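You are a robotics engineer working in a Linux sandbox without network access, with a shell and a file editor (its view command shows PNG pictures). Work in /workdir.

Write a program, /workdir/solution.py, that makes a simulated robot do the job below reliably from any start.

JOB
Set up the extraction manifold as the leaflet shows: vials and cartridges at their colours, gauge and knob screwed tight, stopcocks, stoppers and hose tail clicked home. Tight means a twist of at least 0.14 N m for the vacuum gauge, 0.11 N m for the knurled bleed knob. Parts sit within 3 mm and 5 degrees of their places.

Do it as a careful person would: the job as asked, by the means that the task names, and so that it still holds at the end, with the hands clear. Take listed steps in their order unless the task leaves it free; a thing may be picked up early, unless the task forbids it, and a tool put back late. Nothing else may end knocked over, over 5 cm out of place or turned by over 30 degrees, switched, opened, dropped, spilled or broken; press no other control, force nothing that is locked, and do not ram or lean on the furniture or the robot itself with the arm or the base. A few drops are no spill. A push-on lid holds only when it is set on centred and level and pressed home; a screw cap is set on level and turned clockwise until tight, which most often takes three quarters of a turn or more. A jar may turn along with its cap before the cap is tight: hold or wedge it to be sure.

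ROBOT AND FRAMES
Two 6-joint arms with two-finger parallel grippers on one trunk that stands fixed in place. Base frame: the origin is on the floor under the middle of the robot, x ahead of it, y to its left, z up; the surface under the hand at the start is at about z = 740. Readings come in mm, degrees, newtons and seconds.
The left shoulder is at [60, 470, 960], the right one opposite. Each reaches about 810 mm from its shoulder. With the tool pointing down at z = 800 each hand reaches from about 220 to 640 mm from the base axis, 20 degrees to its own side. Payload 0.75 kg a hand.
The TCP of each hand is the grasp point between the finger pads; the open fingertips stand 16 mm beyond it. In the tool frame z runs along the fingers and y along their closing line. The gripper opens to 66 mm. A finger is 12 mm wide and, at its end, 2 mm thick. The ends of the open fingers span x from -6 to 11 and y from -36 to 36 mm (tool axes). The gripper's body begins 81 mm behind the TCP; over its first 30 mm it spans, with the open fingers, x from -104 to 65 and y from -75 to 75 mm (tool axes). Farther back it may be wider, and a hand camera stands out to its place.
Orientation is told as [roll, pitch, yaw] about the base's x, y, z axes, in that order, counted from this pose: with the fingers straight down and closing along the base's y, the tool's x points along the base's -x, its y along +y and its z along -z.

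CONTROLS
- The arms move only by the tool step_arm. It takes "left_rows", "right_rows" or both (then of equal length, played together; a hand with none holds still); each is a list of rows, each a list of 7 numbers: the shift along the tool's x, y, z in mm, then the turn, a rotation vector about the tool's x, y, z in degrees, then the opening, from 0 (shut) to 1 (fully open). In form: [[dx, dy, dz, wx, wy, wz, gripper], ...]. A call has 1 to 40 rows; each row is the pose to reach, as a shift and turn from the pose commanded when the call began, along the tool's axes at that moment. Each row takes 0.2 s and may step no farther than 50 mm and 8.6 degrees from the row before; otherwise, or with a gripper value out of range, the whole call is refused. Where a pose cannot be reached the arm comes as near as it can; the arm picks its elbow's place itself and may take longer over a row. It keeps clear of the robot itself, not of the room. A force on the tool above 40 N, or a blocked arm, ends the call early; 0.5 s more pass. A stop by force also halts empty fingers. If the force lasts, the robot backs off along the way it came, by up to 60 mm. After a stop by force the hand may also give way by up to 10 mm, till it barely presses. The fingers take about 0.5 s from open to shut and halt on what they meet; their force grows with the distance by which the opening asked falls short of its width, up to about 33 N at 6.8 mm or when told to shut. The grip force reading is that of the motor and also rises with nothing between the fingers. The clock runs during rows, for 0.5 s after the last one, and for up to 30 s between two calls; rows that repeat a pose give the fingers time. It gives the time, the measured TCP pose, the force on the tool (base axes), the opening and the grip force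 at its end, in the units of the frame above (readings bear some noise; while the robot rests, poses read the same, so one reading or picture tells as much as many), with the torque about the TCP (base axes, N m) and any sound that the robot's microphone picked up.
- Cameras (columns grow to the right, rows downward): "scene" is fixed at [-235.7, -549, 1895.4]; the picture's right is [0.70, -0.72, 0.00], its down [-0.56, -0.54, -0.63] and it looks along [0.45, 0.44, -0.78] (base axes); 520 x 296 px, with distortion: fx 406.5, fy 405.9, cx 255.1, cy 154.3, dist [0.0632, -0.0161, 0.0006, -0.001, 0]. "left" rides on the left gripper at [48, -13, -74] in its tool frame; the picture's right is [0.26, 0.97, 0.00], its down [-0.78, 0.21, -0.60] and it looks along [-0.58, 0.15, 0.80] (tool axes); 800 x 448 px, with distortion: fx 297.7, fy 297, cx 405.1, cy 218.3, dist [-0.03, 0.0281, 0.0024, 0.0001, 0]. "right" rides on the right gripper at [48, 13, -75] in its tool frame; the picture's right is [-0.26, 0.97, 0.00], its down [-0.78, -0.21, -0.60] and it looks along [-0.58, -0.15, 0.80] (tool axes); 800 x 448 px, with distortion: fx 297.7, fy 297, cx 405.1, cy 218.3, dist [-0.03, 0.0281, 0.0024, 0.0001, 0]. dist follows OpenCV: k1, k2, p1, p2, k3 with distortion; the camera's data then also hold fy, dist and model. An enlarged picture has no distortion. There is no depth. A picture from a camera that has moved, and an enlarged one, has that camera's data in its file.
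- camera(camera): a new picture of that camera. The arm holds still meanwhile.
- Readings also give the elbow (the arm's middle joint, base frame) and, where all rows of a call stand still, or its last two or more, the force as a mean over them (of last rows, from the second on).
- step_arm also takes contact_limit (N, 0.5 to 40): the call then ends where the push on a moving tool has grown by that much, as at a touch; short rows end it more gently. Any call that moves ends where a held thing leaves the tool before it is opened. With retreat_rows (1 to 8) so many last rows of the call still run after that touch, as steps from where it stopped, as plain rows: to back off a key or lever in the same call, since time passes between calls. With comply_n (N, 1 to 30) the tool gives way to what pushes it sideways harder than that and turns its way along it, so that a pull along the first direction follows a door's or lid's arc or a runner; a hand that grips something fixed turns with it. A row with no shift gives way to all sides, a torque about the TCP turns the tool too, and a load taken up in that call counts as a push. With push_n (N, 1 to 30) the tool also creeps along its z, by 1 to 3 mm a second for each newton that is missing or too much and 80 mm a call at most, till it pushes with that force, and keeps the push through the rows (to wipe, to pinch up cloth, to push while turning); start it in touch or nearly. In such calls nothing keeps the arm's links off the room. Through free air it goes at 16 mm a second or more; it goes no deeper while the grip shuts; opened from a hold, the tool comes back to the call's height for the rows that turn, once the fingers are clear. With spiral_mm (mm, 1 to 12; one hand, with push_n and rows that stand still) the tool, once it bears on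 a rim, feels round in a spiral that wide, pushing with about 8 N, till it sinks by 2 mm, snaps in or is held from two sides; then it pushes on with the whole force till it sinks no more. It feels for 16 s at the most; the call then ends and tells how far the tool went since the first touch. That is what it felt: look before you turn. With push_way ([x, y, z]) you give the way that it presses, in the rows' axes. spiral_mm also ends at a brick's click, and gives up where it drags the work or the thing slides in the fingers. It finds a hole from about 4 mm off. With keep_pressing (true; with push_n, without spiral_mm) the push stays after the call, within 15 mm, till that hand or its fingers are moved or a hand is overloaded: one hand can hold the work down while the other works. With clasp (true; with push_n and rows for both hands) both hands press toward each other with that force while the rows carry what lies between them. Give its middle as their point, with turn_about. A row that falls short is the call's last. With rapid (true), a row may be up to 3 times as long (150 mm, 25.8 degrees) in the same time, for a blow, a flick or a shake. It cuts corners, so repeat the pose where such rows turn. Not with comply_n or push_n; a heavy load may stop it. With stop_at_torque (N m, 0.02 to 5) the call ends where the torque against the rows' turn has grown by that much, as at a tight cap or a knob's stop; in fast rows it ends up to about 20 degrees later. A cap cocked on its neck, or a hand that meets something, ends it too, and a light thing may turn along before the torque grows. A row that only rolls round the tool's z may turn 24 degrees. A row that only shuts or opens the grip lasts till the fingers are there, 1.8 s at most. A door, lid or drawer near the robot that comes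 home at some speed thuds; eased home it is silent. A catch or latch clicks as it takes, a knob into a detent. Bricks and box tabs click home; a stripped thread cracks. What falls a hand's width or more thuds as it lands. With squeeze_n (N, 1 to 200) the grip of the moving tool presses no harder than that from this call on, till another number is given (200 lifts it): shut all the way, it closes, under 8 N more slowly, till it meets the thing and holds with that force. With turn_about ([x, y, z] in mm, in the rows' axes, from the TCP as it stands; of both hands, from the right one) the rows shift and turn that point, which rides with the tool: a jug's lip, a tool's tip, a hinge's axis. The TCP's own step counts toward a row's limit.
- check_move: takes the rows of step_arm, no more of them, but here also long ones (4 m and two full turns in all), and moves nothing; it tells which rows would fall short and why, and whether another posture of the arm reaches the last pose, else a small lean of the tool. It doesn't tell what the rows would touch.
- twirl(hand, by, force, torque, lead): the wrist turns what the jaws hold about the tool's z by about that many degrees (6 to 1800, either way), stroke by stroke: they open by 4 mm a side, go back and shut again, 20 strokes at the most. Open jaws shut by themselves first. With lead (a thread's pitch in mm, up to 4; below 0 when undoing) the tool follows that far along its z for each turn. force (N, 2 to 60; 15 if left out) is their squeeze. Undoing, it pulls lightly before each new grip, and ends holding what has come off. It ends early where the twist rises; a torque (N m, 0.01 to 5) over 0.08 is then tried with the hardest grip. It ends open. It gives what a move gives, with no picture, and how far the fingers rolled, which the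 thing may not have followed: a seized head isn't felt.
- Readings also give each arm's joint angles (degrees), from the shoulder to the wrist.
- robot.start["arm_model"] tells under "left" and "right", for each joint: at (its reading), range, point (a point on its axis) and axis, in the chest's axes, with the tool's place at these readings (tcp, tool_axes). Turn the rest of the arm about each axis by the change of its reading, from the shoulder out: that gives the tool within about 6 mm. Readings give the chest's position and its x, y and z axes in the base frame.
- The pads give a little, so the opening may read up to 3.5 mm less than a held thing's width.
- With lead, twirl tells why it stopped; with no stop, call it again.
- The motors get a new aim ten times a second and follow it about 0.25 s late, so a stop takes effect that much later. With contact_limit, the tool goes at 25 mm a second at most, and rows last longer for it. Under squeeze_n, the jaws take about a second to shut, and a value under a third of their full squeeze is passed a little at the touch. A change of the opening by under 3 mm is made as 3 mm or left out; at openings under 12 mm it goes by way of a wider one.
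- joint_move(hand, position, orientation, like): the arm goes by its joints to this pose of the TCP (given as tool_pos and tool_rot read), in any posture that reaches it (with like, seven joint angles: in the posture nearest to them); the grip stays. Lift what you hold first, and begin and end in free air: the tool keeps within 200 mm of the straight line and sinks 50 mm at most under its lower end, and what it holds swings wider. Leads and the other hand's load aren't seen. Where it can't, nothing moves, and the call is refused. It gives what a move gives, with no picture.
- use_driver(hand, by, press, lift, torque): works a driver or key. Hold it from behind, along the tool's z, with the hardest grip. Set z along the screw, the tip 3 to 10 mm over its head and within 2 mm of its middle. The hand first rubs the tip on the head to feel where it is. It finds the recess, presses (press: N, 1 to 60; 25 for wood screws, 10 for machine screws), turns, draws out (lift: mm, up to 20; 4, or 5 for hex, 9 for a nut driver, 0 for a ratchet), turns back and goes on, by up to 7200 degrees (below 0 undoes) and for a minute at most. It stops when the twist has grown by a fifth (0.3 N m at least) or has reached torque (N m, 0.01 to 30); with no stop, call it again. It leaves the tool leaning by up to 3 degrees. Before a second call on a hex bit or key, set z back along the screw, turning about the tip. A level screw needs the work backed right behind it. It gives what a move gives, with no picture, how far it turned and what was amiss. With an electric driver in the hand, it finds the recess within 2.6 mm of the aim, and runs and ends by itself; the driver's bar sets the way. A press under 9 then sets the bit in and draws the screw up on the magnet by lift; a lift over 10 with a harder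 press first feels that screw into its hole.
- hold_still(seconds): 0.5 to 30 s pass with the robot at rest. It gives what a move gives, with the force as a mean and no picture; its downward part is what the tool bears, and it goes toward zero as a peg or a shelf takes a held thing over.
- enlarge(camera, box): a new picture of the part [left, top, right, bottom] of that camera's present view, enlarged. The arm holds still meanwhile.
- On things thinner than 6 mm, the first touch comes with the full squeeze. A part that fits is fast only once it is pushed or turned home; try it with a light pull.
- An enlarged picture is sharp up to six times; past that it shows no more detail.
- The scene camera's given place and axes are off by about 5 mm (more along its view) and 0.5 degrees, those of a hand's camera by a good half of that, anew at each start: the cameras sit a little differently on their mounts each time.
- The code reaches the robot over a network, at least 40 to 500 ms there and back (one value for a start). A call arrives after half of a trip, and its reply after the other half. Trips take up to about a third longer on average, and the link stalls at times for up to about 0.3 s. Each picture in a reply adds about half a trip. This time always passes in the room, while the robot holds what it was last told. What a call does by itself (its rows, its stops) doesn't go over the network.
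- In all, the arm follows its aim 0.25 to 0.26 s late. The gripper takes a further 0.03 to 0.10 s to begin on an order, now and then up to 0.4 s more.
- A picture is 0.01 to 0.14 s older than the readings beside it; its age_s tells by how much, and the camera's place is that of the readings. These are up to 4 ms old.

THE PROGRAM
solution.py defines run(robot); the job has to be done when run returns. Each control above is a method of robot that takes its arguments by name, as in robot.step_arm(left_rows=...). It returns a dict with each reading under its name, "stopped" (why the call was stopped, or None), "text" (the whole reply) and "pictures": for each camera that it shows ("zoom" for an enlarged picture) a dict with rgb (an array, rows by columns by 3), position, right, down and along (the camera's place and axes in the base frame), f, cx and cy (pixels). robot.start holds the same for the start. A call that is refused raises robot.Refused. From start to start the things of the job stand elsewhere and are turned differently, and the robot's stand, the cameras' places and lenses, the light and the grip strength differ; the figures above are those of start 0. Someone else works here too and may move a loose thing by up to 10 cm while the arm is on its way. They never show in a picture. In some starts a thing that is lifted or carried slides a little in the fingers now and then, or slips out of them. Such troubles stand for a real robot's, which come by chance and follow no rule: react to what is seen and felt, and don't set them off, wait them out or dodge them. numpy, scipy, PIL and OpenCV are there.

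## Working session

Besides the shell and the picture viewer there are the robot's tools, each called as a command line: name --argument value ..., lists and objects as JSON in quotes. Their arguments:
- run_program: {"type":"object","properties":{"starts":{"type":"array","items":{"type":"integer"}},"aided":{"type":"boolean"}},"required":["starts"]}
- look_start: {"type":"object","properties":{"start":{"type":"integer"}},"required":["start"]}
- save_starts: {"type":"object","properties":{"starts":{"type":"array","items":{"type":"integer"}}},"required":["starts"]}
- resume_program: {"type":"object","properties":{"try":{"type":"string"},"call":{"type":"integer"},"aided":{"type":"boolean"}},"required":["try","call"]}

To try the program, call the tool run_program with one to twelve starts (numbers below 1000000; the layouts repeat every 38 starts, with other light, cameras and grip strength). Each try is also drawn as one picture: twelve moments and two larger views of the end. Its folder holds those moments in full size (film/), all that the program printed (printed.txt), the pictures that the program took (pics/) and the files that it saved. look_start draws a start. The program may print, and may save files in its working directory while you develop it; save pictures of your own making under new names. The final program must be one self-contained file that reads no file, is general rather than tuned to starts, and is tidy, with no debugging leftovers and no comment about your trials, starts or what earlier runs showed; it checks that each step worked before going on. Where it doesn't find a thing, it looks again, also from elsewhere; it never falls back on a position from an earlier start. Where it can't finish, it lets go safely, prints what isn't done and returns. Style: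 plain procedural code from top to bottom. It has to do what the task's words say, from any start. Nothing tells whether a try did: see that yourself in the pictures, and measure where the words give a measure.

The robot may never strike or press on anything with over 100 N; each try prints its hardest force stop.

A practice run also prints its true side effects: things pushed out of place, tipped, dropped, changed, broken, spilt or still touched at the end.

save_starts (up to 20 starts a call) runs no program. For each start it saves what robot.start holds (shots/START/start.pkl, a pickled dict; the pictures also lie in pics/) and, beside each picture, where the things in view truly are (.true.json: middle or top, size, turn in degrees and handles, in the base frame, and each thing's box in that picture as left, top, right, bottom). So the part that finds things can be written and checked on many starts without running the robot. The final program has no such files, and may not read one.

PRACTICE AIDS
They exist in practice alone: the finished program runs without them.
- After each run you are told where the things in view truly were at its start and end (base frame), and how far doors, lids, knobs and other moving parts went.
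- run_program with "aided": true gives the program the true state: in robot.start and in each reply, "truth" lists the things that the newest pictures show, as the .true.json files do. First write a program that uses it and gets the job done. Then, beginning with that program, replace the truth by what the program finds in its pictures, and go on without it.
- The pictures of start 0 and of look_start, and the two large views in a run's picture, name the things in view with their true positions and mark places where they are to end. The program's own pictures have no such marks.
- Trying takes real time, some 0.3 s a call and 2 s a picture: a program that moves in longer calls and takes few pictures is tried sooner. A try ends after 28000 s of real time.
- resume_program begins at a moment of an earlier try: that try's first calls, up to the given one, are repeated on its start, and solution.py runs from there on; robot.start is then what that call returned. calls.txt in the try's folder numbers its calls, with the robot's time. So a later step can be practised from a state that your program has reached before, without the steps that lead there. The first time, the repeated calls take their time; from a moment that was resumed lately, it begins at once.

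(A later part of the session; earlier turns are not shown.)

```bash
cd /workdir; cat src/90_job.py
```

```text
# ------------------------------------------------------------------ when things go otherwise

def seek_nearby(view, plate):
    """Seeks a plate round its last place and makes sure of it in a closer view; tells whether it was found."""
    on_chamber = plate.kind in SEAT_HEIGHTS and within(known("chamber")[0], plate.T[:2, 3], 40)
    for height in [TABLE + SEAT_HEIGHTS[plate.kind], TABLE] if on_chamber else [TABLE]:
        fit = seek_plate(plate.kind, view, plate.T[:2, 3] + [[-150], [150]], height)
        if fit:
            T = level(*fit.T[:2, 3], height, yaw_of(fit.T))
            for closer in close_views(apply(T @ inv(plate.T), middle_of(plate)), 1, 1.3, S.things, (220, 280)):
                fit = fit_plate(closer, plate, T, 10)
                if fit.there:
                    move_plate(plate, fit.T)
                    plate.stay = Record(height=height)
                    return True
    return False


def relocate(plate):
    """Finds a plate anew near where it was; tells whether it has moved."""
    before = plate.T
    for attempt in range(6):
        point = middle_of(plate) + np.r_[S.random.normal(0, 15 * attempt, 2), 0]
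        for view in close_views(point, 1, 1, S.things, (250 + 25 * attempt, 330 + 25 * attempt), 15):
            if refit_plate(view, plate) or refit_plate(view, plate, 16) or seek_nearby(view, plate):
                return norm(gap(before, plate.T) * [1, 1, 1, 100, 100, 100]) > 4
    raise Trouble(f"the {plate.kind} is nowhere to be seen")


def plate_under(thing):
    under = [t for t in S.things if t.kind in PLATES and t.T[2, 3] < thing.T[2, 3] - 2 and within(t, thing.T[:2, 3], 0)]
    return max(under, key=lambda t: t.T[2, 3], default=None)


def look_again(thing, with_plate):
    """Looks closely where a thing should be, and seeks it if it isn't there; if asked, at the plate under it first."""
    plate = plate_under(thing)
    if plate and with_plate:
        relocate(plate)
    if thing.kind in PLATES:
        relocate(thing)
        return
    fit = inspect(thing.kind, middle_of(thing), True, thing)
    if not fit and plate and not with_plate and relocate(plate):
        fit = inspect(thing.kind, middle_of(thing), True, thing)
    if fit:
        take_fit(thing, fit)
        thing.sure = True
    else:
        S.things = [t for t in S.things if t is not thing]
        search(middle_of(thing))


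def dropped_into(place, thing):
    """The pose that a thing takes when it settles in a place that it is nearly in."""
    seat = pose_at(place)
    return pose(swing(thing.T[:3, 2], seat[:3, 2]) @ thing.T[:3, :3], seat[:3, 3])


def lay(hand, place):
    """Lets go of the held thing, which has been put in its place."""
    thing = S.held[hand].thing
    let_go(hand)
    thing.tried, thing.handle_seen, thing.tamped = [], False, 0
    thing.T, thing.mode, thing.sure = dropped_into(place, thing), place.mode, False
    if thing.kind in PLATES:
        thing.T, thing.stay = pose_at(place), Record(height=TABLE + SEAT_HEIGHTS[thing.kind] * bool(place.plate))


def any_stance(hand, place):
    """Places over the same spot for the held thing as it sits in a hand that points downward."""
    held, floor = S.held[hand], TABLE + TRAY_TOP * within(known("tray")[0], pose_at(place)[:2, 3], 0)
    for tilt in (0, 25, -25):
        R = pose(about(2, S.random.uniform(-1.5, 1.5)) @ about(1, tilt * DEG) @ TOOL_DOWN)
        lowest = apply(R @ held.grip, np.vstack([p.points for p in held.thing.shape]))[:, 2].min()
        fall = max(0, lowest + 2 - apply(R, hand_balls(FULL_OPENING)[:, :3])[:, 2].min())
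        middle = apply(R @ held.grip, EZ * HEIGHT[held.thing.kind] / 2)
        yield place_on(None, shift(*pose_at(place)[:2, 3] - middle[:2], floor + fall - lowest) @ R @ held.grip, 0, cost=15 + fall)


def set_aside(hand):
    """Puts the held thing down wherever the hand can."""
    thing = S.held[hand].thing
    if thing.kind in PLATES:
        places = [place_on(None, thing.origin, 0)]
    else:
        spots = free_spots(thing, 40)
        places = free_holes(thing) + spots + [place for spot in spots[::4] for place in any_stance(hand, spot)]
    place = min(places, key=lambda p: rate_turns(hand, p)[1].min() + p.cost)
    put(hand, place)
    lay(hand, place)


def withdraw(hand):
    """Backs a hand out of whatever it may be touching."""
    ease(hand)
    held = S.held[hand]
    if held and not gripping(hand, held.radius):
        S.held[hand], S.load[hand] = None, 0.
        if norm((held.thing.T - pose_at(held.place))[:3, 3]) < 15:
            held.thing.T = dropped_into(held.place, held.thing)
    if not S.held[hand] and S.opening[hand] == 0:
        set_fingers(hand, min(FULL_OPENING, S.width[hand] + 14))
    ways = np.array([shift(0, 0, 20) @ tool(hand), tool(hand) @ shift(0, 0, -30)][:1 if S.held[hand] else 2])
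    q = joints_for(hand, ways)
    q = q[leeway(q) > -3 * DEG]
    if len(q) and room_at(hand, S.q[hand][None])[0] < 15:
        follow(hand, q[room_at(hand, q).argmax()][None], 7, learn=False)
    resync(hand)


# ------------------------------------------------------------------ the job

SEAT_HEIGHTS = {"carrier": 8., "cover": 91.}
CARRIER_FLOOR = 4.


def seats():
    """For each step of the leaflet, the kinds of things that it takes and their places."""
    chamber, carrier, cover = (known(kind)[0] for kind in ("chamber", "carrier", "cover"))
    return [[("hose tail", place_on(chamber, shift(*STUDS["hose tail"], BLOCK_TOP), 9.6))],
            [(kind, place_on(chamber, shift(*STUDS[kind], BLOCK_TOP + thread.turns * thread.pitch), 10.9 - thread.turns * thread.pitch, 22))
             for kind, thread in THREADS.items()],
            [("carrier", place_on(chamber, shift(0, 0, SEAT_HEIGHTS["carrier"]), RIM - SEAT_HEIGHTS["carrier"], 128))],
            [(colour + " vial", place_on(carrier, shift(*at, CARRIER_FLOOR), CARRIER_TOP - CARRIER_FLOOR, 122)) for colour, at in PORTS.items()],
            [("cover", place_on(chamber, shift(0, 0, SEAT_HEIGHTS["cover"]), RIM - SEAT_HEIGHTS["cover"], 44))],
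            [("stopper", place_on(cover, shift(*at, PORT_TOP - 8), 8)) for at in SPARE_PORTS],
            [("stopcock", place_on(cover, shift(*at, PORT_TOP - 8), 8)) for at in PORTS.values()],
            [(colour + " cartridge", place_on(cover, shift(*at, PORT_TOP + 20), 10)) for colour, at in PORTS.items()]]


def in_place(thing, goal):
    off = gap(pose_at(goal), thing.T)
    note("  off", thing.kind, off * [1, 1, 1, 57, 57, 57])
    if thing.turned > 90 * DEG:
        return norm(off[:2]) < 9 and thing.T[2, 2] > .9
    if thing.kind in THREADS:
        off[2] -= np.clip(off[2], goal.sunk - 10.9, 0)
    if thing.kind in SNAPPING:
        off[2] -= np.clip(off[2], 0, 1.5)
    if thing.kind == "hose tail":  # it can stand no nearer than 11 mm beside its stud
        return norm(off[:2]) < 8 and abs(off[2]) < 3 and norm(off[3:5]) < 14 * DEG
    near, level_enough = (1.9 if thing.kind == "carrier" else 2.6), (2 if thing.kind in PLATES else 6) * DEG
    facing = thing.kind not in KEYED or abs(off[5]) < min(level_enough, 3.5 * DEG)
    return norm(off[:2]) < near and abs(off[2]) < 3 and norm(off[3:5]) < level_enough and facing


def next_thing(kind, goal):
    """The thing of this kind to go on with: one that is already at the goal or on its way, else the handiest."""
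    if not any(not t.home for t in known(kind)):
        search()
    loose = [t for t in known(kind) if not t.home]
    if not loose:
        raise Trouble(f"no {kind} is to be found")
    return min(loose, key=lambda t: (norm(t.T[:3, 3] - pose_at(goal)[:3, 3]) > 15, len(t.tried), -t.T[2, 2] // .5))


def carry(thing, goal):
    """Takes a thing one move nearer to its goal; tells whether it is now there."""
    kind, move = thing.kind, plan(thing, goal)
    hand, final = move.hand, move.place is goal
    if kind in PLATES:
        if thing.stay.height == TABLE:
            thing.origin = thing.T
        activate(hand)
        travel(hand, joints_for(hand, shift(0, 0, goal.lift) @ pose_at(goal) @ inv(move.G)))
        if not refit(hand, goal.plate):
            relocate(goal.plate)
    take(thing, move)
    put(hand, move.place)
    if final and (kind in SNAPPING and (kind != "stopcock" or thing.handle_seen) or last_click() == "pop"):
        set_fingers(hand, 0, squeeze_n=200)
        press(hand, S.held[hand].grip[:3, 3], (14, 19, 23, 27))
    lay(hand, move.place)
    thing.fast = final and kind in SNAPPING and last_click() == "snap"
    if not refit(hand, thing) and not thing.fast:
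        raise Trouble(f"the {kind} has not stayed where it was put")
    if final and (kind == "carrier" or not in_place(thing, goal)):
        seen = thing.T
        refit_plate(take_view(hand, corners(goal.plate), 1), goal.plate)
        thing.T = seen
        if not in_place(thing, goal) and not thing.fast:
            raise Trouble(f"the {kind} does not sit in its place")
    return final


def advance(thing, goal):
    """Does the next thing that a part or plate needs; tells whether it is now in its place and fast."""
    kind = thing.kind
    if not thing.fast:
        if kind in RESTS and not thing.sure and (kind == "stopcock" and not thing.handle_seen or thing.T[2, 2] < .9):
            look_again(thing, False)
            return False
        loosened = family(kind) == "cartridge" and last_click() == "pop"
        if (loosened or thing.tamped == 2 or not in_place(thing, goal)) and not carry(thing, goal):
            return False
    if kind in SNAPPING and not thing.fast:
        if kind == "stopcock" and not thing.handle_seen and not thing.sure:
            return False
        thing.T, thing.tamped = dropped_into(goal, thing), thing.tamped + 1
        tamp(thing)
        thing.fast = last_click() == "snap"
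        if not thing.fast:
            raise Trouble(f"the {kind} has not clicked home")
    if family(kind) == "cartridge" and last_click() == "pop":
        raise Trouble(f"the stopcock under the {kind} has come loose")
    if kind in THREADS:
        screw(thing)
        relocate(goal.plate)
    return True


def deliver(kind, goal):
    """Gets a thing of this kind into its place, by as many moves and new attempts as it takes."""
    troubles, doubted, S.heard = 0, None, ""
    for _ in range(40):
        thing = None
        try:
            for hand in HANDS:
                if S.held[hand]:
                    set_aside(hand)
            if doubted:
                doubted, lost = None, doubted
                look_again(lost, True)
            thing = next_thing(kind, goal)
            S.tag = kind
            if advance(thing, goal):
                thing.home = goal
                note("DONE", kind)
                return
        except Trouble:
            note("!!", sys.exc_info()[1])
            troubles += 1
            if troubles > 9:
                raise
            doubted = thing or doubted
            for hand in HANDS:
                if not parked(hand):
                    withdraw(hand)
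    raise Trouble(f"the {kind} could not be brought to its place")


def far_first(step):
    return sorted(step, key=lambda seat: -min(norm(pose_at(seat[1])[:3, 3] - SHOULDER[hand]) for hand in HANDS))


def clear_hands():
    for hand in HANDS:
        for action in (withdraw, set_aside, let_go, park):
            try:
                if S.held[hand] or action in (withdraw, park):
                    action(hand)
            except Trouble as trouble:
                print(trouble)


def do_steps(undone):
    """Takes the leaflet's steps in their order, and strikes off what is done."""
    steps = seats()
    undone[:] = [kind for step in steps for kind, _ in step]
    slide_chamber(list(STUDS.values()), [EASY_REACH[kind] for kind in STUDS], False)
    for step in steps:
        if step[0][0] == "carrier":
            slide_chamber(list(PORTS.values()), EASY_REACH["port"], True)
        for kind, goal in far_first(step):
            deliver(kind, goal)
            undone.remove(kind)


def run(robot):
    undone = ["all steps"]
    try:
        begin(robot)
        survey()
        do_steps(undone)
        print("The manifold is set up.")
    except Trouble as trouble:
        print(f"Stopped: {trouble}. Not done: {', '.join(undone)}.")
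    clear_hands()
```

```bash
cd /workdir; cat src/60_move.py src/75_grips.py
```

```text
# ------------------------------------------------------------------ driving the arms

JOINT_LOW = np.array([-100, -95, 10, -165, 16, -168]) * DEG
JOINT_HIGH = np.array([100, 64, 170, 165, 120, 168]) * DEG
SAG = np.array([0, -.2, -.1, -.7, -.27, -1]) * DEG          # per N m of weight
FRICTION = np.array([.17, .55, .15, .12, .22, .18]) * DEG   # how far a joint trails its aim
LOAD_FRICTION = np.array([0, .09, .1, 0, 0, 0]) * DEG
GIVE = np.array([.35, .32, .11, 1., .35, 2.]) * DEG         # per N m that the tool exerts


def call(control, **arguments):
    try:
        reply = getattr(S.robot, control)(**arguments)
    except S.robot.Refused as refusal:
        raise Trouble(f"{control} was refused: {refusal}")
    take_readings(reply)
    S.heard += str(reply.get("heard") or "")
    for hand, held in S.held.items():
        if held:
            held.thing.T = tool(hand) @ held.grip
    return reply


def take_readings(reply):
    for hand in HANDS:
        S.q[hand], S.width[hand] = joint_reading(reply, hand), float(reply[hand + "_width"])


def tool(hand):
    return true_tool(hand, S.q[hand])


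def joints_for(hand, T):
    """What the joints must read for the tool to be truly at T; NaN where out of reach."""
    q = backward(hand, T)
    return q - joint_errors(hand, q - S.errors[hand][:6])


def leeway(q):
    """How far (radians) the joints are from their limits and from a stretched elbow; below 0 if out of reach."""
    return np.nan_to_num(np.minimum(q - JOINT_LOW, JOINT_HIGH - q).min(-1), nan=-1.)


def lag(hand, q):
    """By how much the aim leads each joint against its weight, and by how much more to make it move."""
    torque, load = weight_torque(hand, q), S.load[hand] * 9.81 * down_torque(hand, q)
    trim = S.trim[hand]
    return SAG * torque - GIVE * load + trim.mean(0), FRICTION + LOAD_FRICTION * abs(torque + load) + (trim[1] - trim[0]) / 2


def down_torque(hand, q, point=np.zeros(3)):
    """The joints' torques (N m) for one newton downward at a point of the tool."""
    points, axes, T = chain(hand, q)
    return .001 * np.cross(apply(T, point)[..., None, :] - points, axes)[..., 2]


def rows_for(hand, aims):
    """The rows of one call for as many of the aims as fit into it, and the aim of each row."""
    origin, last, played, rows = forward(hand, S.aim[hand]), S.aim[hand], [], [np.zeros(6)]
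    for aim in aims:
        step = (gap(origin, forward(hand, aim)) - rows[-1]) / [49, 49, 49, 8.4 * DEG, 8.4 * DEG, 8.4 * DEG]
        parts = np.linspace(last, aim, 2 + int(max(norm(step[:3]), norm(step[3:])) * 1.02))[1:]
        if played and (len(rows) + len(parts) > 41 or norm(rows[-1][3:]) > 110 * DEG):
            break
        rows += list(gap(origin, forward(hand, parts)))
        played.append(len(parts))
        last = aim
    return np.array(rows[1:]) / [1, 1, 1, DEG, DEG, DEG], played


def send(hand, aims, openings=None, **options):
    """Plays aims for the joints, as a rule one a row, in as many calls as it takes."""
    openings = np.broadcast_to(S.opening[hand] if openings is None else openings, len(aims))
    while True:
        rows, played = rows_for(hand, aims)
        done = len(played)
        rows = np.c_[rows, np.repeat(np.clip(openings[:done] / FULL_OPENING, 0, 1), played)]
        reply = call("step_arm", **{hand + "_rows": rows.round(4).tolist()}, **options)
        S.aim[hand], S.opening[hand] = aims[done - 1], float(openings[done - 1])
        if "out of reach" in reply["text"]:
            reply["stopped"] = reply["stopped"] or "out of reach"
        if reply["stopped"]:
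            S.aim[hand], S.adrift[hand] = S.q[hand] + lag(hand, S.q[hand])[0], True
        aims, openings = aims[done:], openings[done:]
        if reply["stopped"] or len(aims) == 0:
            return reply


def in_steps(hand, waypoints, stride, twist):
    """Joint angles along waypoints, so that no step is longer than stride (mm) or turns more than twist (degrees)."""
    dense = np.vstack([np.linspace(a, b, 24, endpoint=False) for a, b in zip(waypoints[:-1], waypoints[1:])] + [waypoints[-1]])
    T = forward(hand, dense)
    steps = gap(T[:-1], T[1:])
    length = np.max([norm(steps[:, :3]) / stride, norm(steps[:, 3:]) / DEG / twist, abs(np.diff(dense, axis=0)).max(1) / DEG / twist / 1.2], 0)
    way = np.r_[0, np.cumsum(length + 1e-9)]
    marks = [0.]
    while marks[-1] < way[-1]:
        marks.append(marks[-1] + min(1., .3 + .35 * (len(marks) - 1), .2 + .45 * (way[-1] - marks[-1])))
    marks = np.array(marks[1:]) * way[-1] / marks[-1]
    return np.stack([np.interp(marks, way, dense[:, j]) for j in range(6)], 1)


def headings(start, path):
    """For each step of a path, which way each joint last had to move: -1, 0 or 1."""
    way, ways = np.zeros(6), []
    for q in path:
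        moves = abs(q - start) > FRICTION / 8
        way, start = np.where(moves, np.sign(q - start), way), np.where(moves, q, start)
        ways.append(way)
    return np.array(ways)


def follow(hand, waypoints, stride=42., twist=7., dwell=2, opening=None, learn=True, relax=True, **options):
    """Takes the joints through waypoints, leading each by its lag, and leaves them at rest in the last."""
    path = in_steps(hand, np.vstack([S.q[hand], waypoints]), stride, twist)
    way = headings(S.q[hand], path)
    sag, friction = lag(hand, path)
    aims = path + sag + way * friction
    aims = np.vstack([aims] + [aims[-1]] * dwell + [path[-1] + sag[-1]] * relax)
    openings = np.where(np.arange(len(aims)) < len(path) / 2, S.opening[hand], opening or S.opening[hand])
    reply = send(hand, aims, openings, **options)
    if learn and dwell > 1 and not reply["stopped"]:
        short = np.clip(path[-1] - S.q[hand], -FRICTION, FRICTION) * (way[-1] == [[-1], [1]])
        S.trim[hand] = np.clip(S.trim[hand] + .7 * short, -2 * FRICTION, 2 * FRICTION)
    return reply


def line_to(hand, T):
    """Waypoints that take the tool to T in a straight line."""
    way = gap(tool(hand), T)
    shares = np.linspace(0, 1, 2 + int(max(norm(way[:3]) / 12, norm(way[3:]) / (8 * DEG))))[1:]
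    q = joints_for(hand, tool(hand) @ nudge(shares[:, None] * way))
    if not np.isfinite(q).all() or abs(np.diff(np.vstack([S.q[hand], q]), axis=0)).max() > 60 * DEG:
        raise Trouble(f"the {hand} arm cannot go straight there")
    return q


def glide(hand, T, stride=10., **options):
    reply = follow(hand, line_to(hand, T), stride, 4., **options)
    if reply["stopped"]:
        raise Trouble(f"the {hand} hand was stopped: {reply['stopped']}")
    return reply


def resync(hand):
    """After a stop, gives the arm an absolute aim again, where it stands in free air."""
    if not S.adrift[hand]:
        return
    S.aim[hand], S.adrift[hand] = S.q[hand] + lag(hand, S.q[hand])[0], False
    T = forward(hand, S.aim[hand])
    angles = Rotation.from_matrix(T[:3, :3] @ TOOL_DOWN).as_euler("xyz", degrees=True)
    try:
        call("joint_move", hand=hand, position=T[:3, 3].tolist(), orientation=angles.tolist(),
             like=np.insert(S.aim[hand] / joint_signs(hand), 2, 0).tolist())
    except Trouble:
        pass


def arrive(hand, T, points, near_enough):
    """Goes to T, and corrects the joints till some points of the tool are where they should be."""
    for attempt in range(4):
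        glide(hand, T, dwell=3)
        miss = apply(T, points) - apply(tool(hand), points)
        note("  arrive", miss[norm(miss * [1, 1, .4]).argmax()])
        if norm(miss * [1, 1, .4]).max() < near_enough * (1 + .25 * attempt):
            break


def bear_down(hand, T, force, point):
    """Aims the tool at T, and beyond that by as much as makes a point of it press straight down with this force."""
    q, lower = joints_for(hand, np.array([T, shift(0, 0, -1) @ T]))
    if not np.isfinite(q + lower).all():
        raise Trouble(f"the {hand} arm cannot reach there")
    sag, friction = lag(hand, q)
    aim = q + sag + np.tanh((lower - q) / (.02 * DEG)) * friction + force * GIVE * down_torque(hand, q, point)
    return send(hand, np.array([(S.aim[hand] + aim) / 2, aim, aim, aim]))


def ease(hand):
    """Lets the arm stand without pushing."""
    return send(hand, [S.q[hand] + lag(hand, S.q[hand])[0]] * 2)


def set_fingers(hand, opening, **options):
    return send(hand, [S.aim[hand]], opening, **options)


# ------------------------------------------------------------------ choosing grips

# Where each thing can be held: a round piece's radius, and its lower and upper end.
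HOLDS = {"carrier": [(9, 58, 94)], "cover": [(11.9, 40, 61.5)], "vial": [(14.1, 50, 92)], "cartridge": [(11.1, 22, 78)],
         "stopcock": [(6, 8, 37.5)], "stopper": [(6.5, 8, 24.5)], "hose tail": [(8, .5, 14), (5, 20, 38)],
         "knob": [(12.9, 12.5, 23), (8.9, 0, 12)], "gauge": [(22, 15.6, 36), (8, 0, 15.6)]}
AZIMUTHS = pose(about(2, np.arange(24) * 15 * DEG))
SET_DOWN = {"vial": ["upright", "lying"], "cartridge": ["lying"], "stopcock": ["lying"], "stopper": ["lying"],
            "gauge": ["upright", "lying"], "knob": ["upright", "lying"], "hose tail": ["upright", "leaning"]}
KEYED = ("stopcock", "cover", "carrier")
FINGERTIP, PAD_MIDDLE = 16.5, 1.8
CLOSED_BLADE = np.array([(x, z) for z in np.arange(FINGERTIP, -40, -2.5)
                         for x in np.linspace(-2.7 - .34 * (FINGERTIP - z), 7.2 + .2 * (FINGERTIP - z), 5 + int((FINGERTIP - z) / 6))])


def pad_length(G, low, high):
    """How long a stretch of a piece's axis lies between the pads when the thing has the pose G in the tool's frame."""
    x, _, z = apply(G, np.arange(low + .25, high, .5)[:, None] * EZ).T
    return .5 * ((z < FINGERTIP - .5) & (z > -12) & (x > -2.7 - .2 * (FINGERTIP - z)) & (x < 7.2 + .15 * (FINGERTIP - z))).sum()


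def grips_for(kind):
    """The ways to hold a kind of thing: its poses in the tool's frame, by grip and azimuth, with their costs."""
    name = family(kind)
    if name in S.grips:
        return S.grips[name]
    found = []
    for radius, low, high in HOLDS[name]:
        wider = Record(T=np.eye(4), shape=[p for p in SHAPES[kind] if p.solid and abs(p.points[:, :2]).max() > radius + .6])
        sweep = [side * (radius + wider_by) for side in (-1, 1) for wider_by in (.5, 3.5, 6.5)]
        balls = np.vstack([hand_balls(2 * radius + 1), *[np.insert(CLOSED_BLADE, [1, 2], [y, 0], 1) for y in sweep]])
        azimuths = AZIMUTHS if name in KEYED else AZIMUTHS[:1]
        for tilt in np.arange(-6, 7) * 10 if kind in PLATES else np.arange(-15, 19) * 10:
            alike = []
            for depth in (1.5, 4, 8, 14) if abs(tilt % 180 - 90) < 70 else (8,):
                for height in np.linspace(low + 3, high - 3, 2 + int(min(high - low, 36) / 7)):
                    G = shift(PAD_MIDDLE, 0, FINGERTIP - depth) @ pose(about(1, np.pi + tilt * DEG)) @ shift(0, 0, -height)
                    length = pad_length(G, low, high)
                    palm = apply(G, [[0, 0, 0], [0, 0, HEIGHT[kind]]])[:, 2].min()
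                    if length >= 6 and palm > -62 and all(norm(G[:3, 3] - other[:3, 3]) > 3 for other in alike):
                        alike.append(G)
                        room = clearance(apply(inv(G @ azimuths), balls[:, :3]), balls[:, 3], [wider] * bool(wider.shape), -1e3)
                        cost = 14 / length + 1.2 / (depth * abs(np.cos(tilt * DEG)) * .5 + depth * .5 + 1)
                        cost += (radius < HOLDS[name][0][0]) * (5 if name == "hose tail" else 1)
                        cost = np.where(room > 1.2, cost + (name == "stopcock") * np.maximum(3 - room, 0), np.inf)
                        if np.isfinite(cost).any():
                            found.append((G @ AZIMUTHS, cost + np.zeros(24), radius, tilt, height))
    S.grips[name] = Record(**dict(zip(("G", "cost", "radius", "tilt", "height"), map(np.array, zip(*found)))))
    return S.grips[name]


def opening_for(radius):
    return min(FULL_OPENING, 2 * (radius + (4 if S.cramped else 7)))


def stand_off(kind, G):
    """How far the hand must draw back from a grip to be clear of the thing."""
    ends = apply(G, [[0, 0, 0], [0, 0, HEIGHT[kind]]])[..., 2].min(-1)
    return np.clip(FINGERTIP + 12 + HOLDS[family(kind)][0][0] * np.hypot(G[..., 0, 2], G[..., 1, 2]) - ends, 32, 100)


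def rate_tools(hand, T, back, opening, lift, but):
    """Costs of tool poses T (n x 4 x 4) that the hand must reach from so far back and from above; inf where it can't."""
    cost, balls, slack = np.full(len(T), np.inf), hand_balls(opening), 1. * S.cramped
    good = np.flatnonzero((balls[:, :3] @ T[:, 2, :3].T + T[:, 2, 3] - balls[:, 3:] * 1.15).min(0) > TABLE + .2 - slack)
    good = good[leeway(backward(hand, T[good])) > 0]
    T, back = T[good], np.broadcast_to(back, len(cost))[good]
    q = joints_for(hand, np.stack([T, T @ pose(p=-back[:, None] * EZ), shift(0, 0, lift) @ T]))
    free = leeway(q).min(0)
    keep = (free > 3 * DEG) & (abs(q - q[0]).max((0, 2)) < 50 * DEG)
    good, q, free = good[keep], q[:, keep], free[keep]
    if len(good):
        fingers, body = room_at(hand, q[0], but, opening, False, True)
        keep = (fingers > -slack) & (body > 3 - slack)
        good, q, free, fingers, body = good[keep], q[:, keep], free[keep], fingers[keep], body[keep]
    if len(good):
        away = np.minimum(*[np.minimum(*room_at(hand, stop, but, opening, False, True)) for stop in q[1:]])
        stretch = np.maximum(45 * DEG - q[:, :, 2].min(0), 0) / (13 * DEG)
        cost[good] = np.where(away > 3 - 2 * slack, 3 / (fingers + 2) + 10 / (body + 1) + 8 / (abs(away) + 1) + stretch ** 2
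                              + (np.maximum(14 * DEG - free, 0) / (8 * DEG)) ** 2 + (q[0, :, 3] / 2) ** 2, np.inf)
    return cost


def rate_grips(thing, poses, hand, allowed, lift=25.):
    """Costs (pose, grip, azimuth) of a hand's having the thing at the poses, with those grips that are allowed."""
    grips = grips_for(thing.kind)
    cost = np.full((len(poses), *grips.cost.shape), np.inf)
    for radius in set(grips.radius):
        chosen = np.broadcast_to(allowed, grips.cost.shape) & (grips.radius == radius)[:, None]
        tools, back = inv(grips.G[chosen]), stand_off(thing.kind, grips.G[chosen])
        cost[:, chosen] = [rate_tools(hand, T @ tools, back, opening_for(radius), lift, [thing]) for T in poses]
    return cost


def staleness(thing, hand, G):
    """A cost for grips that are like those which have been tried in vain."""
    return sum(2 * np.exp(-(norm(gap(grip, G)[..., 3:]) / .4) ** 2) for tried, grip in thing.tried if tried == hand)


def place_on(plate, at, sunk, lift=25., mode=None, cost=0.):
    """A place for a thing: its pose on a plate (None: in the base frame), how deep it goes in, and from how high."""
    return Record(plate=plate, at=at, sunk=sunk, lift=lift, mode=mode, cost=cost)


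def pose_at(place):
    return place.plate.T @ place.at if place.plate else place.at


def free_holes(thing):
    """The places for a thing in those holes of the tray that are empty."""
    tray = known("tray")[0]
    holes = [place_on(tray, shift(x, y, TRAY_TOP) @ mode.T, mode.sunk, 25, mode)
             for mode in RESTS[thing.kind] if mode.sunk for x, y in TRAY_HOLES]
    others = [t for t in S.things if t.kind in RESTS and t is not thing]
    holes = [hole for hole in holes if not any(within(t, pose_at(hole)[:2, 3], 12) for t in others)]
    return sorted(holes, key=lambda hole: norm(pose_at(hole)[:3, 3] - SHOULDER["left"]))


def free_spots(thing, count):
    """Some places for a thing on bare spots of the table and the tray."""
    spots = S.random.uniform(*BENCH, (6000, 2))
    ring = spots[:, None] + np.r_[[[0, 0]], CIRCLE[::3], CIRCLE[::6] / 2] * (HEIGHT[thing.kind] / 2 + 16)
    tray = known("tray")[0]
    on_tray = within(tray, ring, -2).all(1)
    floor = np.where(on_tray, tray.T[2, 3] + TRAY_TOP, TABLE)
    level_ground = look_up(S.table_top, (spots[:, None] + CIRCLE[::4] * (HEIGHT[thing.kind] / 2 + 30) - BENCH[0]) / 4, 0).all(1)
    X = np.concatenate([ring, np.broadcast_to(floor[:, None, None] + 5, (*ring.shape[:2], 1))], 2)
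    room = clearance(X, 0, obstacles(thing), 0)
    apart = np.max([norm(spots - SHOULDER[h][:2]) for h in HANDS], 0)
    good = np.flatnonzero((on_tray | level_ground) & (room > 4))
    good = good[np.argsort(apart[good] + S.random.uniform(0, 160, len(good)))[:count]]
    modes = [m for m in RESTS[thing.kind] if m.name in SET_DOWN[family(thing.kind)]]
    return [place_on(None, level(*spots[k], floor[k], S.random.uniform(0, 2 * np.pi)) @ mode.T, 0, 25, mode,
                     (mode.name != "upright") * 2 + on_tray[k] * 1.5)
            for k in good for mode in [modes[S.random.integers(len(modes))]]]


def plan(thing, goal):
    """The next move on a thing's way to its goal; if there is none, with the fingers opened less and less room to spare."""
    for S.cramped in (False, True):
        move = best_move(thing, goal)
        if move:
            return move
    raise Trouble(f"no grip for the {thing.kind}")


def best_move(thing, goal):
    """The hand, its grip, and the place to take a thing to next."""
    grips, keyed = grips_for(thing.kind), thing.kind in KEYED
    tilt = grips.tilt[:, None]
    setting = np.where(abs(tilt) <= 70, (tilt / 45) ** 2 + .5 * (tilt < 0), np.inf)
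    blind = 2.5 * (thing.kind == "stopcock") * (apply(grips.G, [0, -12, 18])[..., 0] < 5)  # the camera can't see the handle

    def any_way_round(cost):
        return cost if keyed else cost.min(-1, keepdims=True)

    taking = {h: grips.cost + rate_grips(thing, thing.T[None], h, np.isfinite(grips.cost))[0] + staleness(thing, h, grips.G) for h in HANDS}
    placing = {h: setting + blind + any_way_round(rate_grips(thing, pose_at(goal)[None], h, np.isfinite(setting), goal.lift)[0])
               for h in HANDS}
    moves = [(cost.min(), h, cost, goal) for h in HANDS for cost in [taking[h] + placing[h]]]
    if not all(np.isfinite(list(costs.values())).any() for costs in (taking, placing)):
        note("no grip", thing.kind, np.min(list(taking.values())), np.min(list(placing.values())))
        return None

    def by_way_of(stops):
        poses = np.array([pose_at(stop) for stop in stops])
        tools = {h: rate_grips(thing, poses, h, np.isfinite(np.minimum(taking[h], placing[h])).any(1, keepdims=True)) for h in HANDS}
        for k, stop in enumerate(stops):
            for a in range(24 if keyed and stop.plate else 1):
                there = {h: np.roll(tools[h][k], a, -1) for h in HANDS}
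                onward = min(30 + norm(poses[k, :2, 3] - pose_at(goal)[:2, 3]) / 50, *[(grips.cost + placing[h] + there[h]).min() for h in HANDS])
                for h in HANDS:
                    cost = taking[h] + any_way_round(there[h]) + (setting if stop.plate else 0)
                    yield cost.min() + stop.cost + onward + 1, h, cost, Record(**{**vars(stop), "at": stop.at @ AZIMUTHS[a]})

    for worth, count in ((9, 0), (16, 20), (24, 60)) if thing.kind in RESTS else ():
        if min(m[0] for m in moves) > worth:
            stops = free_spots(thing, count) if count else free_holes(thing)[:3] + [Record(**{**vars(goal), "cost": 2})] * keyed
            moves += by_way_of(stops) if stops else []
    total, hand, cost, place = min(moves, key=lambda m: m[0])
    if not np.isfinite(total):
        return None
    k, a = np.unravel_index(cost.argmin(), cost.shape)
    note("plan", thing.kind, hand, "tilt", grips.tilt[k], "height", grips.height[k], "grip", grips.cost[k, a], "take", taking[hand][k, a], "total", total,
         "direct", min(m[0] for m in moves[:2]), place is not goal and (place.mode and place.mode.name, pose_at(place)[:3, 3].round()))
    return Record(hand=hand, G=grips.G[k, a], radius=grips.radius[k], place=place)
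```

```bash
cd /workdir; cat src/72_parts.py src/85_slide.py
```

```text
# ------------------------------------------------------------------ keeping track of the parts

SEARCH_ORDER = ["gauge", "knob", "cartridge", "vial", "stopcock", "stopper", "hose tail"]
ZONES = {"left": [(330, 260), (500, 300), (480, 520), (300, 720), (480, 740)],
         "right": [(300, -60), (470, 0), (620, -60), (620, -270), (460, -330), (290, -310)]}


def parked(hand):
    return norm(tool(hand)[:3, 3] - PARKING[hand]) < 40


def activate(hand):
    """Gets the other arm out of the way."""
    if not parked(OTHER[hand]):
        park(OTHER[hand])


def nearest_hand(point):
    """The hand that is at work, if it can look at the point closely; else the nearer one."""
    distance = {h: norm((point - SHOULDER[h])[:2]) + 90 * parked(h) for h in HANDS}
    return min(HANDS, key=distance.get)


def overlook(hand, spots, distances=(300, 380)):
    activate(hand)
    views = []
    for spot in spots:
        view = view_point(hand, np.array([*spot, TABLE + 30]), distances, 1.8, [v.sight for v in views[-2:]], 55, S.things, 42)
        views += [view] if view else []
    return views


def close_views(point, count=2, zoom=3.5, but=(), distances=(170, 240), best=25):
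    first = nearest_hand(point)
    for hand in (first, OTHER[first]):
        activate(hand)
        views = []
        for _ in range(count):
            view = view_point(hand, point, distances, zoom, [v.sight for v in views], 62, but, best)
            views += [view] if view else []
        if views:
            return views
    return []


def find_leaflet(views):
    """Puts the leaflet's stand among the things to keep clear of."""
    probes = [(stuff, weight, z + TABLE, points) for stuff, weight, z, points in PATTERNS["leaflet"]]
    fits = []
    for x, y, yaw, _ in vote(views, probes, np.array([[560, -300], [880, 560.]]), 5, np.arange(-130, -49, 3) * DEG, 3, 40):
        T = level(x, y, TABLE + 132.3, yaw) @ pose(LEAFLET_LEAN)
        fits.append(fit_shape(views, [camera_of(v) for v in views], SHAPES["leaflet"], T, spread(T, [25, 25, 2], [1, 1, 5]), (30, 16, 8, 4, 3), 3))
    best = max(fits, key=lambda f: f.share * f.counts.sum() ** .3)
    note("leaflet", best.share, best.counts, best.T[:3, 3], best.T[:3, 2])
    if best.share > .4:
        S.things.append(Record(kind="leaflet", T=best.T, shape=SHAPES["leaflet"]))
    return best.share > .4


def table_top(views):
    """A map of the bench, in cells of 4 mm, that tells where the table's top is."""
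    looks = (layer_map(views, "table", TABLE, BENCH[0], 4, (175, 378))[0] > .5).astype(np.uint8)
    _, labels, areas, _ = cv2.connectedComponentsWithStats(cv2.morphologyEx(looks, cv2.MORPH_OPEN, np.ones((5, 5), np.uint8)))
    large = (areas[labels, 4] > 600) & (labels > 0)
    return cv2.fillConvexPoly(0 * looks, cv2.convexHull(cv2.findNonZero(large.astype(np.uint8))), 1)


def take_fit(thing, fit):
    thing.T, thing.mode, thing.handle_seen = fit.T, fit.mode, getattr(fit, "handle_seen", False)
    note("seen", thing.kind, fit.mode and fit.mode.name, fit.rating, middle_of(thing).round(), round(angle_between(fit.T[:3, 2], EZ) / DEG))


def inspect(kind, point, everywhere, thing=None):
    """The fit of a part to close views of a place, or None if it isn't there; thing is the part as it was last known."""
    tall, but = HEIGHT[kind] > 50, [thing] * bool(thing)
    views = close_views(point, 2, 2.2 if tall else 3.5, but, best=52 if tall and point[2] > TABLE + 35 else 30)
    if not views:
        return None
    fits = seek_part(kind, views, point[:2] + [[-36], [36]], but, everywhere, 2)
    if thing:
        fit = fit_part(kind, thing.T, [masked(v, things_before(v, thing)) for v in views], (5, 5, 3), (5, 5, 15))
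        fit.mode, fit.rating = thing.mode, fit.rating + .02
        fits = sorted(fits + [fit], key=lambda f: -f.rating)
    note("  inspect", kind, point.round(), [(f.mode and f.mode.name, round(float(f.rating), 2)) for f in fits[:3]])
    return fits[0] if fits and fits[0].rating > .48 else None


def missing():
    kinds = sorted(RESTS, key=lambda kind: SEARCH_ORDER.index(family(kind)))
    return [kind for kind in kinds if len(known(kind)) < PART_COUNTS[kind]]


def collect_parts(views, region, sure, everywhere=False):
    """Adds the missing parts that the views show; fits that are rated under sure get a close look."""
    maps, doubtful = {}, []

    def vacant(fit):
        middle = apply(fit.T, [0, 0, HEIGHT[fit.kind] / 2])
        return fit.kind in missing() and not any(within(t, middle[:2], 3) for t in S.things if t.kind in RESTS)

    def add(fit, kind):
        S.things.append(new_thing(kind))
        take_fit(S.things[-1], fit)

    for kind in missing():
        for fit in seek_part(kind, views, region, everywhere=everywhere, tries=4 + PART_COUNTS[kind], maps=maps):
            fit.kind = kind
            if fit.rating > sure and vacant(fit):
                add(fit, kind)
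            elif fit.rating > .17:
                doubtful.append(fit)
    tried = []
    for fit in sorted(doubtful, key=lambda f: -f.rating):
        point = apply(fit.T, [0, 0, HEIGHT[fit.kind] / 2])
        earlier = [p for kind, p in tried if kind == fit.kind]
        if vacant(fit) and len(earlier) < 2 + PART_COUNTS[fit.kind] and all(norm(p - point) > 25 for p in earlier):
            tried.append((fit.kind, point))
            closer = inspect(fit.kind, point, everywhere)
            if closer:
                add(closer, fit.kind)


def search(near=None):
    """Looks for the missing parts: first near a place, then all over the bench."""
    for attempt in range(0 if near is not None else 2, 5):
        if not missing():
            return
        if attempt < 2:
            size = 130 + 110 * attempt
            spots = near[:2] + CIRCLE[S.random.integers(9)::12 - 3 * attempt] * size * .5
            views, region = overlook(nearest_hand(near), spots, (260, 340)), np.clip(near[:2] + [[-size], [size]], *BENCH)
        else:
            views = [v for h in HANDS for v in overlook(h, ZONES[h] + S.random.normal(0, 35, (len(ZONES[h]), 2)), (260, 340))]
            region = BENCH
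        collect_parts(views, region, .7, near is not None and attempt != 2)


def survey():
    """Finds all things, and learns on the way where the hands and cameras truly are."""
    find_plates()
    far_views = []
    for hand, count in (("left", 12), ("right", 10)):
        activate(hand)
        calibrate_arm(hand, count)
        S.views += overlook(hand, ZONES[hand])
        for y in (110 * SIDE[hand], 280 * SIDE[hand]):
            far_views.append(view_point(hand, np.array([700., 170 + y, 880]), (380, 480), 1, steepest=75, but=S.unknown))
    link_arms()
    S.calibrated = True
    recalibrate()
    link_arms()
    if find_leaflet([v for v in far_views if v]):
        S.unknown[0].shape.pop()
    S.unknown[0].shape[0] = block(700, 2000, 0, TABLE + 95, (540, 0))
    S.table_top = table_top(S.views)
    collect_parts(S.views, BENCH, .66)
    S.views = []
    search()
    if not missing():
        S.unknown[0].shape.pop(0)
        S.unknown = [t for t in S.unknown if t.shape]


# ------------------------------------------------------------------ sliding the chamber into reach

EASY_REACH = {"gauge": 560, "knob": 500, "hose tail": 600, "port": 600}
CHAMBER_MIDDLE = np.array([54., 0, 0])
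CHAMBER_OUTLINE = np.array([(*at, z) for at in lattice(348, 110, 24, 8, CHAMBER_MIDDLE[:2], rim=True) for z in (6, 34)])
WALL_GRIPS = np.array([level(x, y, RIM - 14, (yaw + flip) * DEG) @ pose(about(1, np.pi + tilt * DEG)) @ shift(-PAD_MIDDLE, 0, 4 - FINGERTIP)
                       for x, y, yaw in [*[(x, y, 0) for x in (-90, -45, 0, 45, 90) for y in (-51, 51)],
                                         *[(x, y, 90) for x in (-116, 116) for y in (-24, 0, 24)]]
                       for flip in (0, 180) for tilt in range(-45, 46, 15)])


def displacement(chamber, poses):
    """How far the chamber has been slid in all when it is at the poses, as a share of the shift or turn that is allowed."""
    ends, slid = np.array([0 * CHAMBER_MIDDLE, CHAMBER_MIDDLE]), S.slid @ inv(chamber.T) @ poses
    return np.maximum(norm(apply(slid, ends) - ends).max(-1) / 50, abs(yaw_of(slid)) / (30 * DEG))


def plan_slide(chamber, spots, easy, for_good):
    """A hand, its grip on a wall and the chamber's way to where the spots are in easier reach; None if it isn't worth it."""
    def strain(poses, allowed):
        apart = np.min([norm((apply(poses, spots) - SHOULDER[hand])[..., :2]) for hand in HANDS], 0)
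        beyond = np.maximum(displacement(chamber, poses) - allowed, 0)
        return ((np.maximum(apart - easy, 0) / 40) ** 2).sum(-1) + (60 * np.sign(beyond) + 60 * beyond if for_good else np.sign(beyond))

    def ways(moves, count):
        x, y, yaw = np.moveaxis(moves[:, None] * np.linspace(0, 1, count)[:, None], -1, 0)
        return chamber.T @ shift(*CHAMBER_MIDDLE) @ level(x, y, 0, yaw) @ shift(*-CHAMBER_MIDDLE)

    moves = S.random.normal(size=(6000, 3)) * [55, 55, 22 * DEG]
    lengths = norm(moves * [1, 1, 110])
    costs = strain(ways(moves, 2)[:, 1], .65) + lengths / 50
    order = costs.argsort()[:1500]
    order = order[costs[order] < strain(chamber.T, .85) - 2.5]
    X = apply(ways(moves[order], 7), CHAMBER_OUTLINE)
    others = [t for t in obstacles(chamber) if t.T[2, 3] < TABLE + 5 or not within(chamber, t.T[:2, 3], 0)]
    room = clearance(X.reshape(-1, *CHAMBER_OUTLINE.shape), 0, others, 0).reshape(-1, 7)
    on_table = look_up(S.table_top, (X[:, -1, :, :2] - BENCH[0]) / 4, 0).all(-1)
    slides = []
    for k in order[on_table & (room >= np.minimum(14, room[:, :1] + np.arange(7))).all(1)][:12]:
        way, lever = ways(moves[k:k + 1], 4)[0], WALL_GRIPS[:, :2, 3] - CHAMBER_MIDDLE[:2]
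        twist = abs(110 ** 2 * moves[k, 2] - lever[:, 0] * moves[k, 1] + lever[:, 1] * moves[k, 0]) / lengths[k]
        for hand in HANDS:
            cost = np.max([rate_tools(hand, T @ WALL_GRIPS, 45, 28, 25, [chamber] * bool(n)) for n, T in enumerate(way)], 0) + twist / 20
            slides.append(Record(cost=cost.min() + costs[k], hand=hand, grip=WALL_GRIPS[cost.argmin()], way=way))
    slide = min(slides, key=lambda s: s.cost, default=None)
    note("slide", strain(chamber.T, .85), displacement(chamber, chamber.T), len(order), slide and (slide.hand, slide.grip[:3, 3].round(), slide.cost, gap(chamber.T, slide.way[-1]) * [1, 1, 1, 57, 57, 57]))
    return slide if slide and np.isfinite(slide.cost) else None


def slide_chamber(spots, easy, for_good):
    """Slides the chamber till some spots of it are in easy reach; if for good, it must end near where it first stood."""
    chamber = known("chamber")[0]
    for _ in range(4):
        S.cramped, slide = False, plan_slide(chamber, np.c_[spots, np.zeros(len(spots))], easy, for_good)
        if not slide:
            return
        if relocate(chamber):
            continue
        hand, before = slide.hand, chamber.T
        try:
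            activate(hand)
            travel(hand, joints_for(hand, chamber.T @ slide.grip @ shift(0, 0, -45)), 28)
            arrive(hand, chamber.T @ slide.grip, EZ[None] * 10, 1.5)
            set_fingers(hand, 0, squeeze_n=200)
            note("  wall", S.width[hand])
            if gripping(hand, 4.3) and not follow(hand, joints_for(hand, slide.way @ slide.grip), 5, 2, learn=False)["stopped"]:
                move_plate(chamber, slide.way[-1])
            ease(hand)
            set_fingers(hand, 28)
            glide(hand, tool(hand) @ shift(0, 0, -45))
        except Trouble:
            note("!!", sys.exc_info()[1])
            withdraw(hand)
        relocate(chamber)
        S.slid = S.slid @ inv(before) @ chamber.T
        note("  slid", gap(slide.way[-1], chamber.T) * [1, 1, 1, 57, 57, 57])
```

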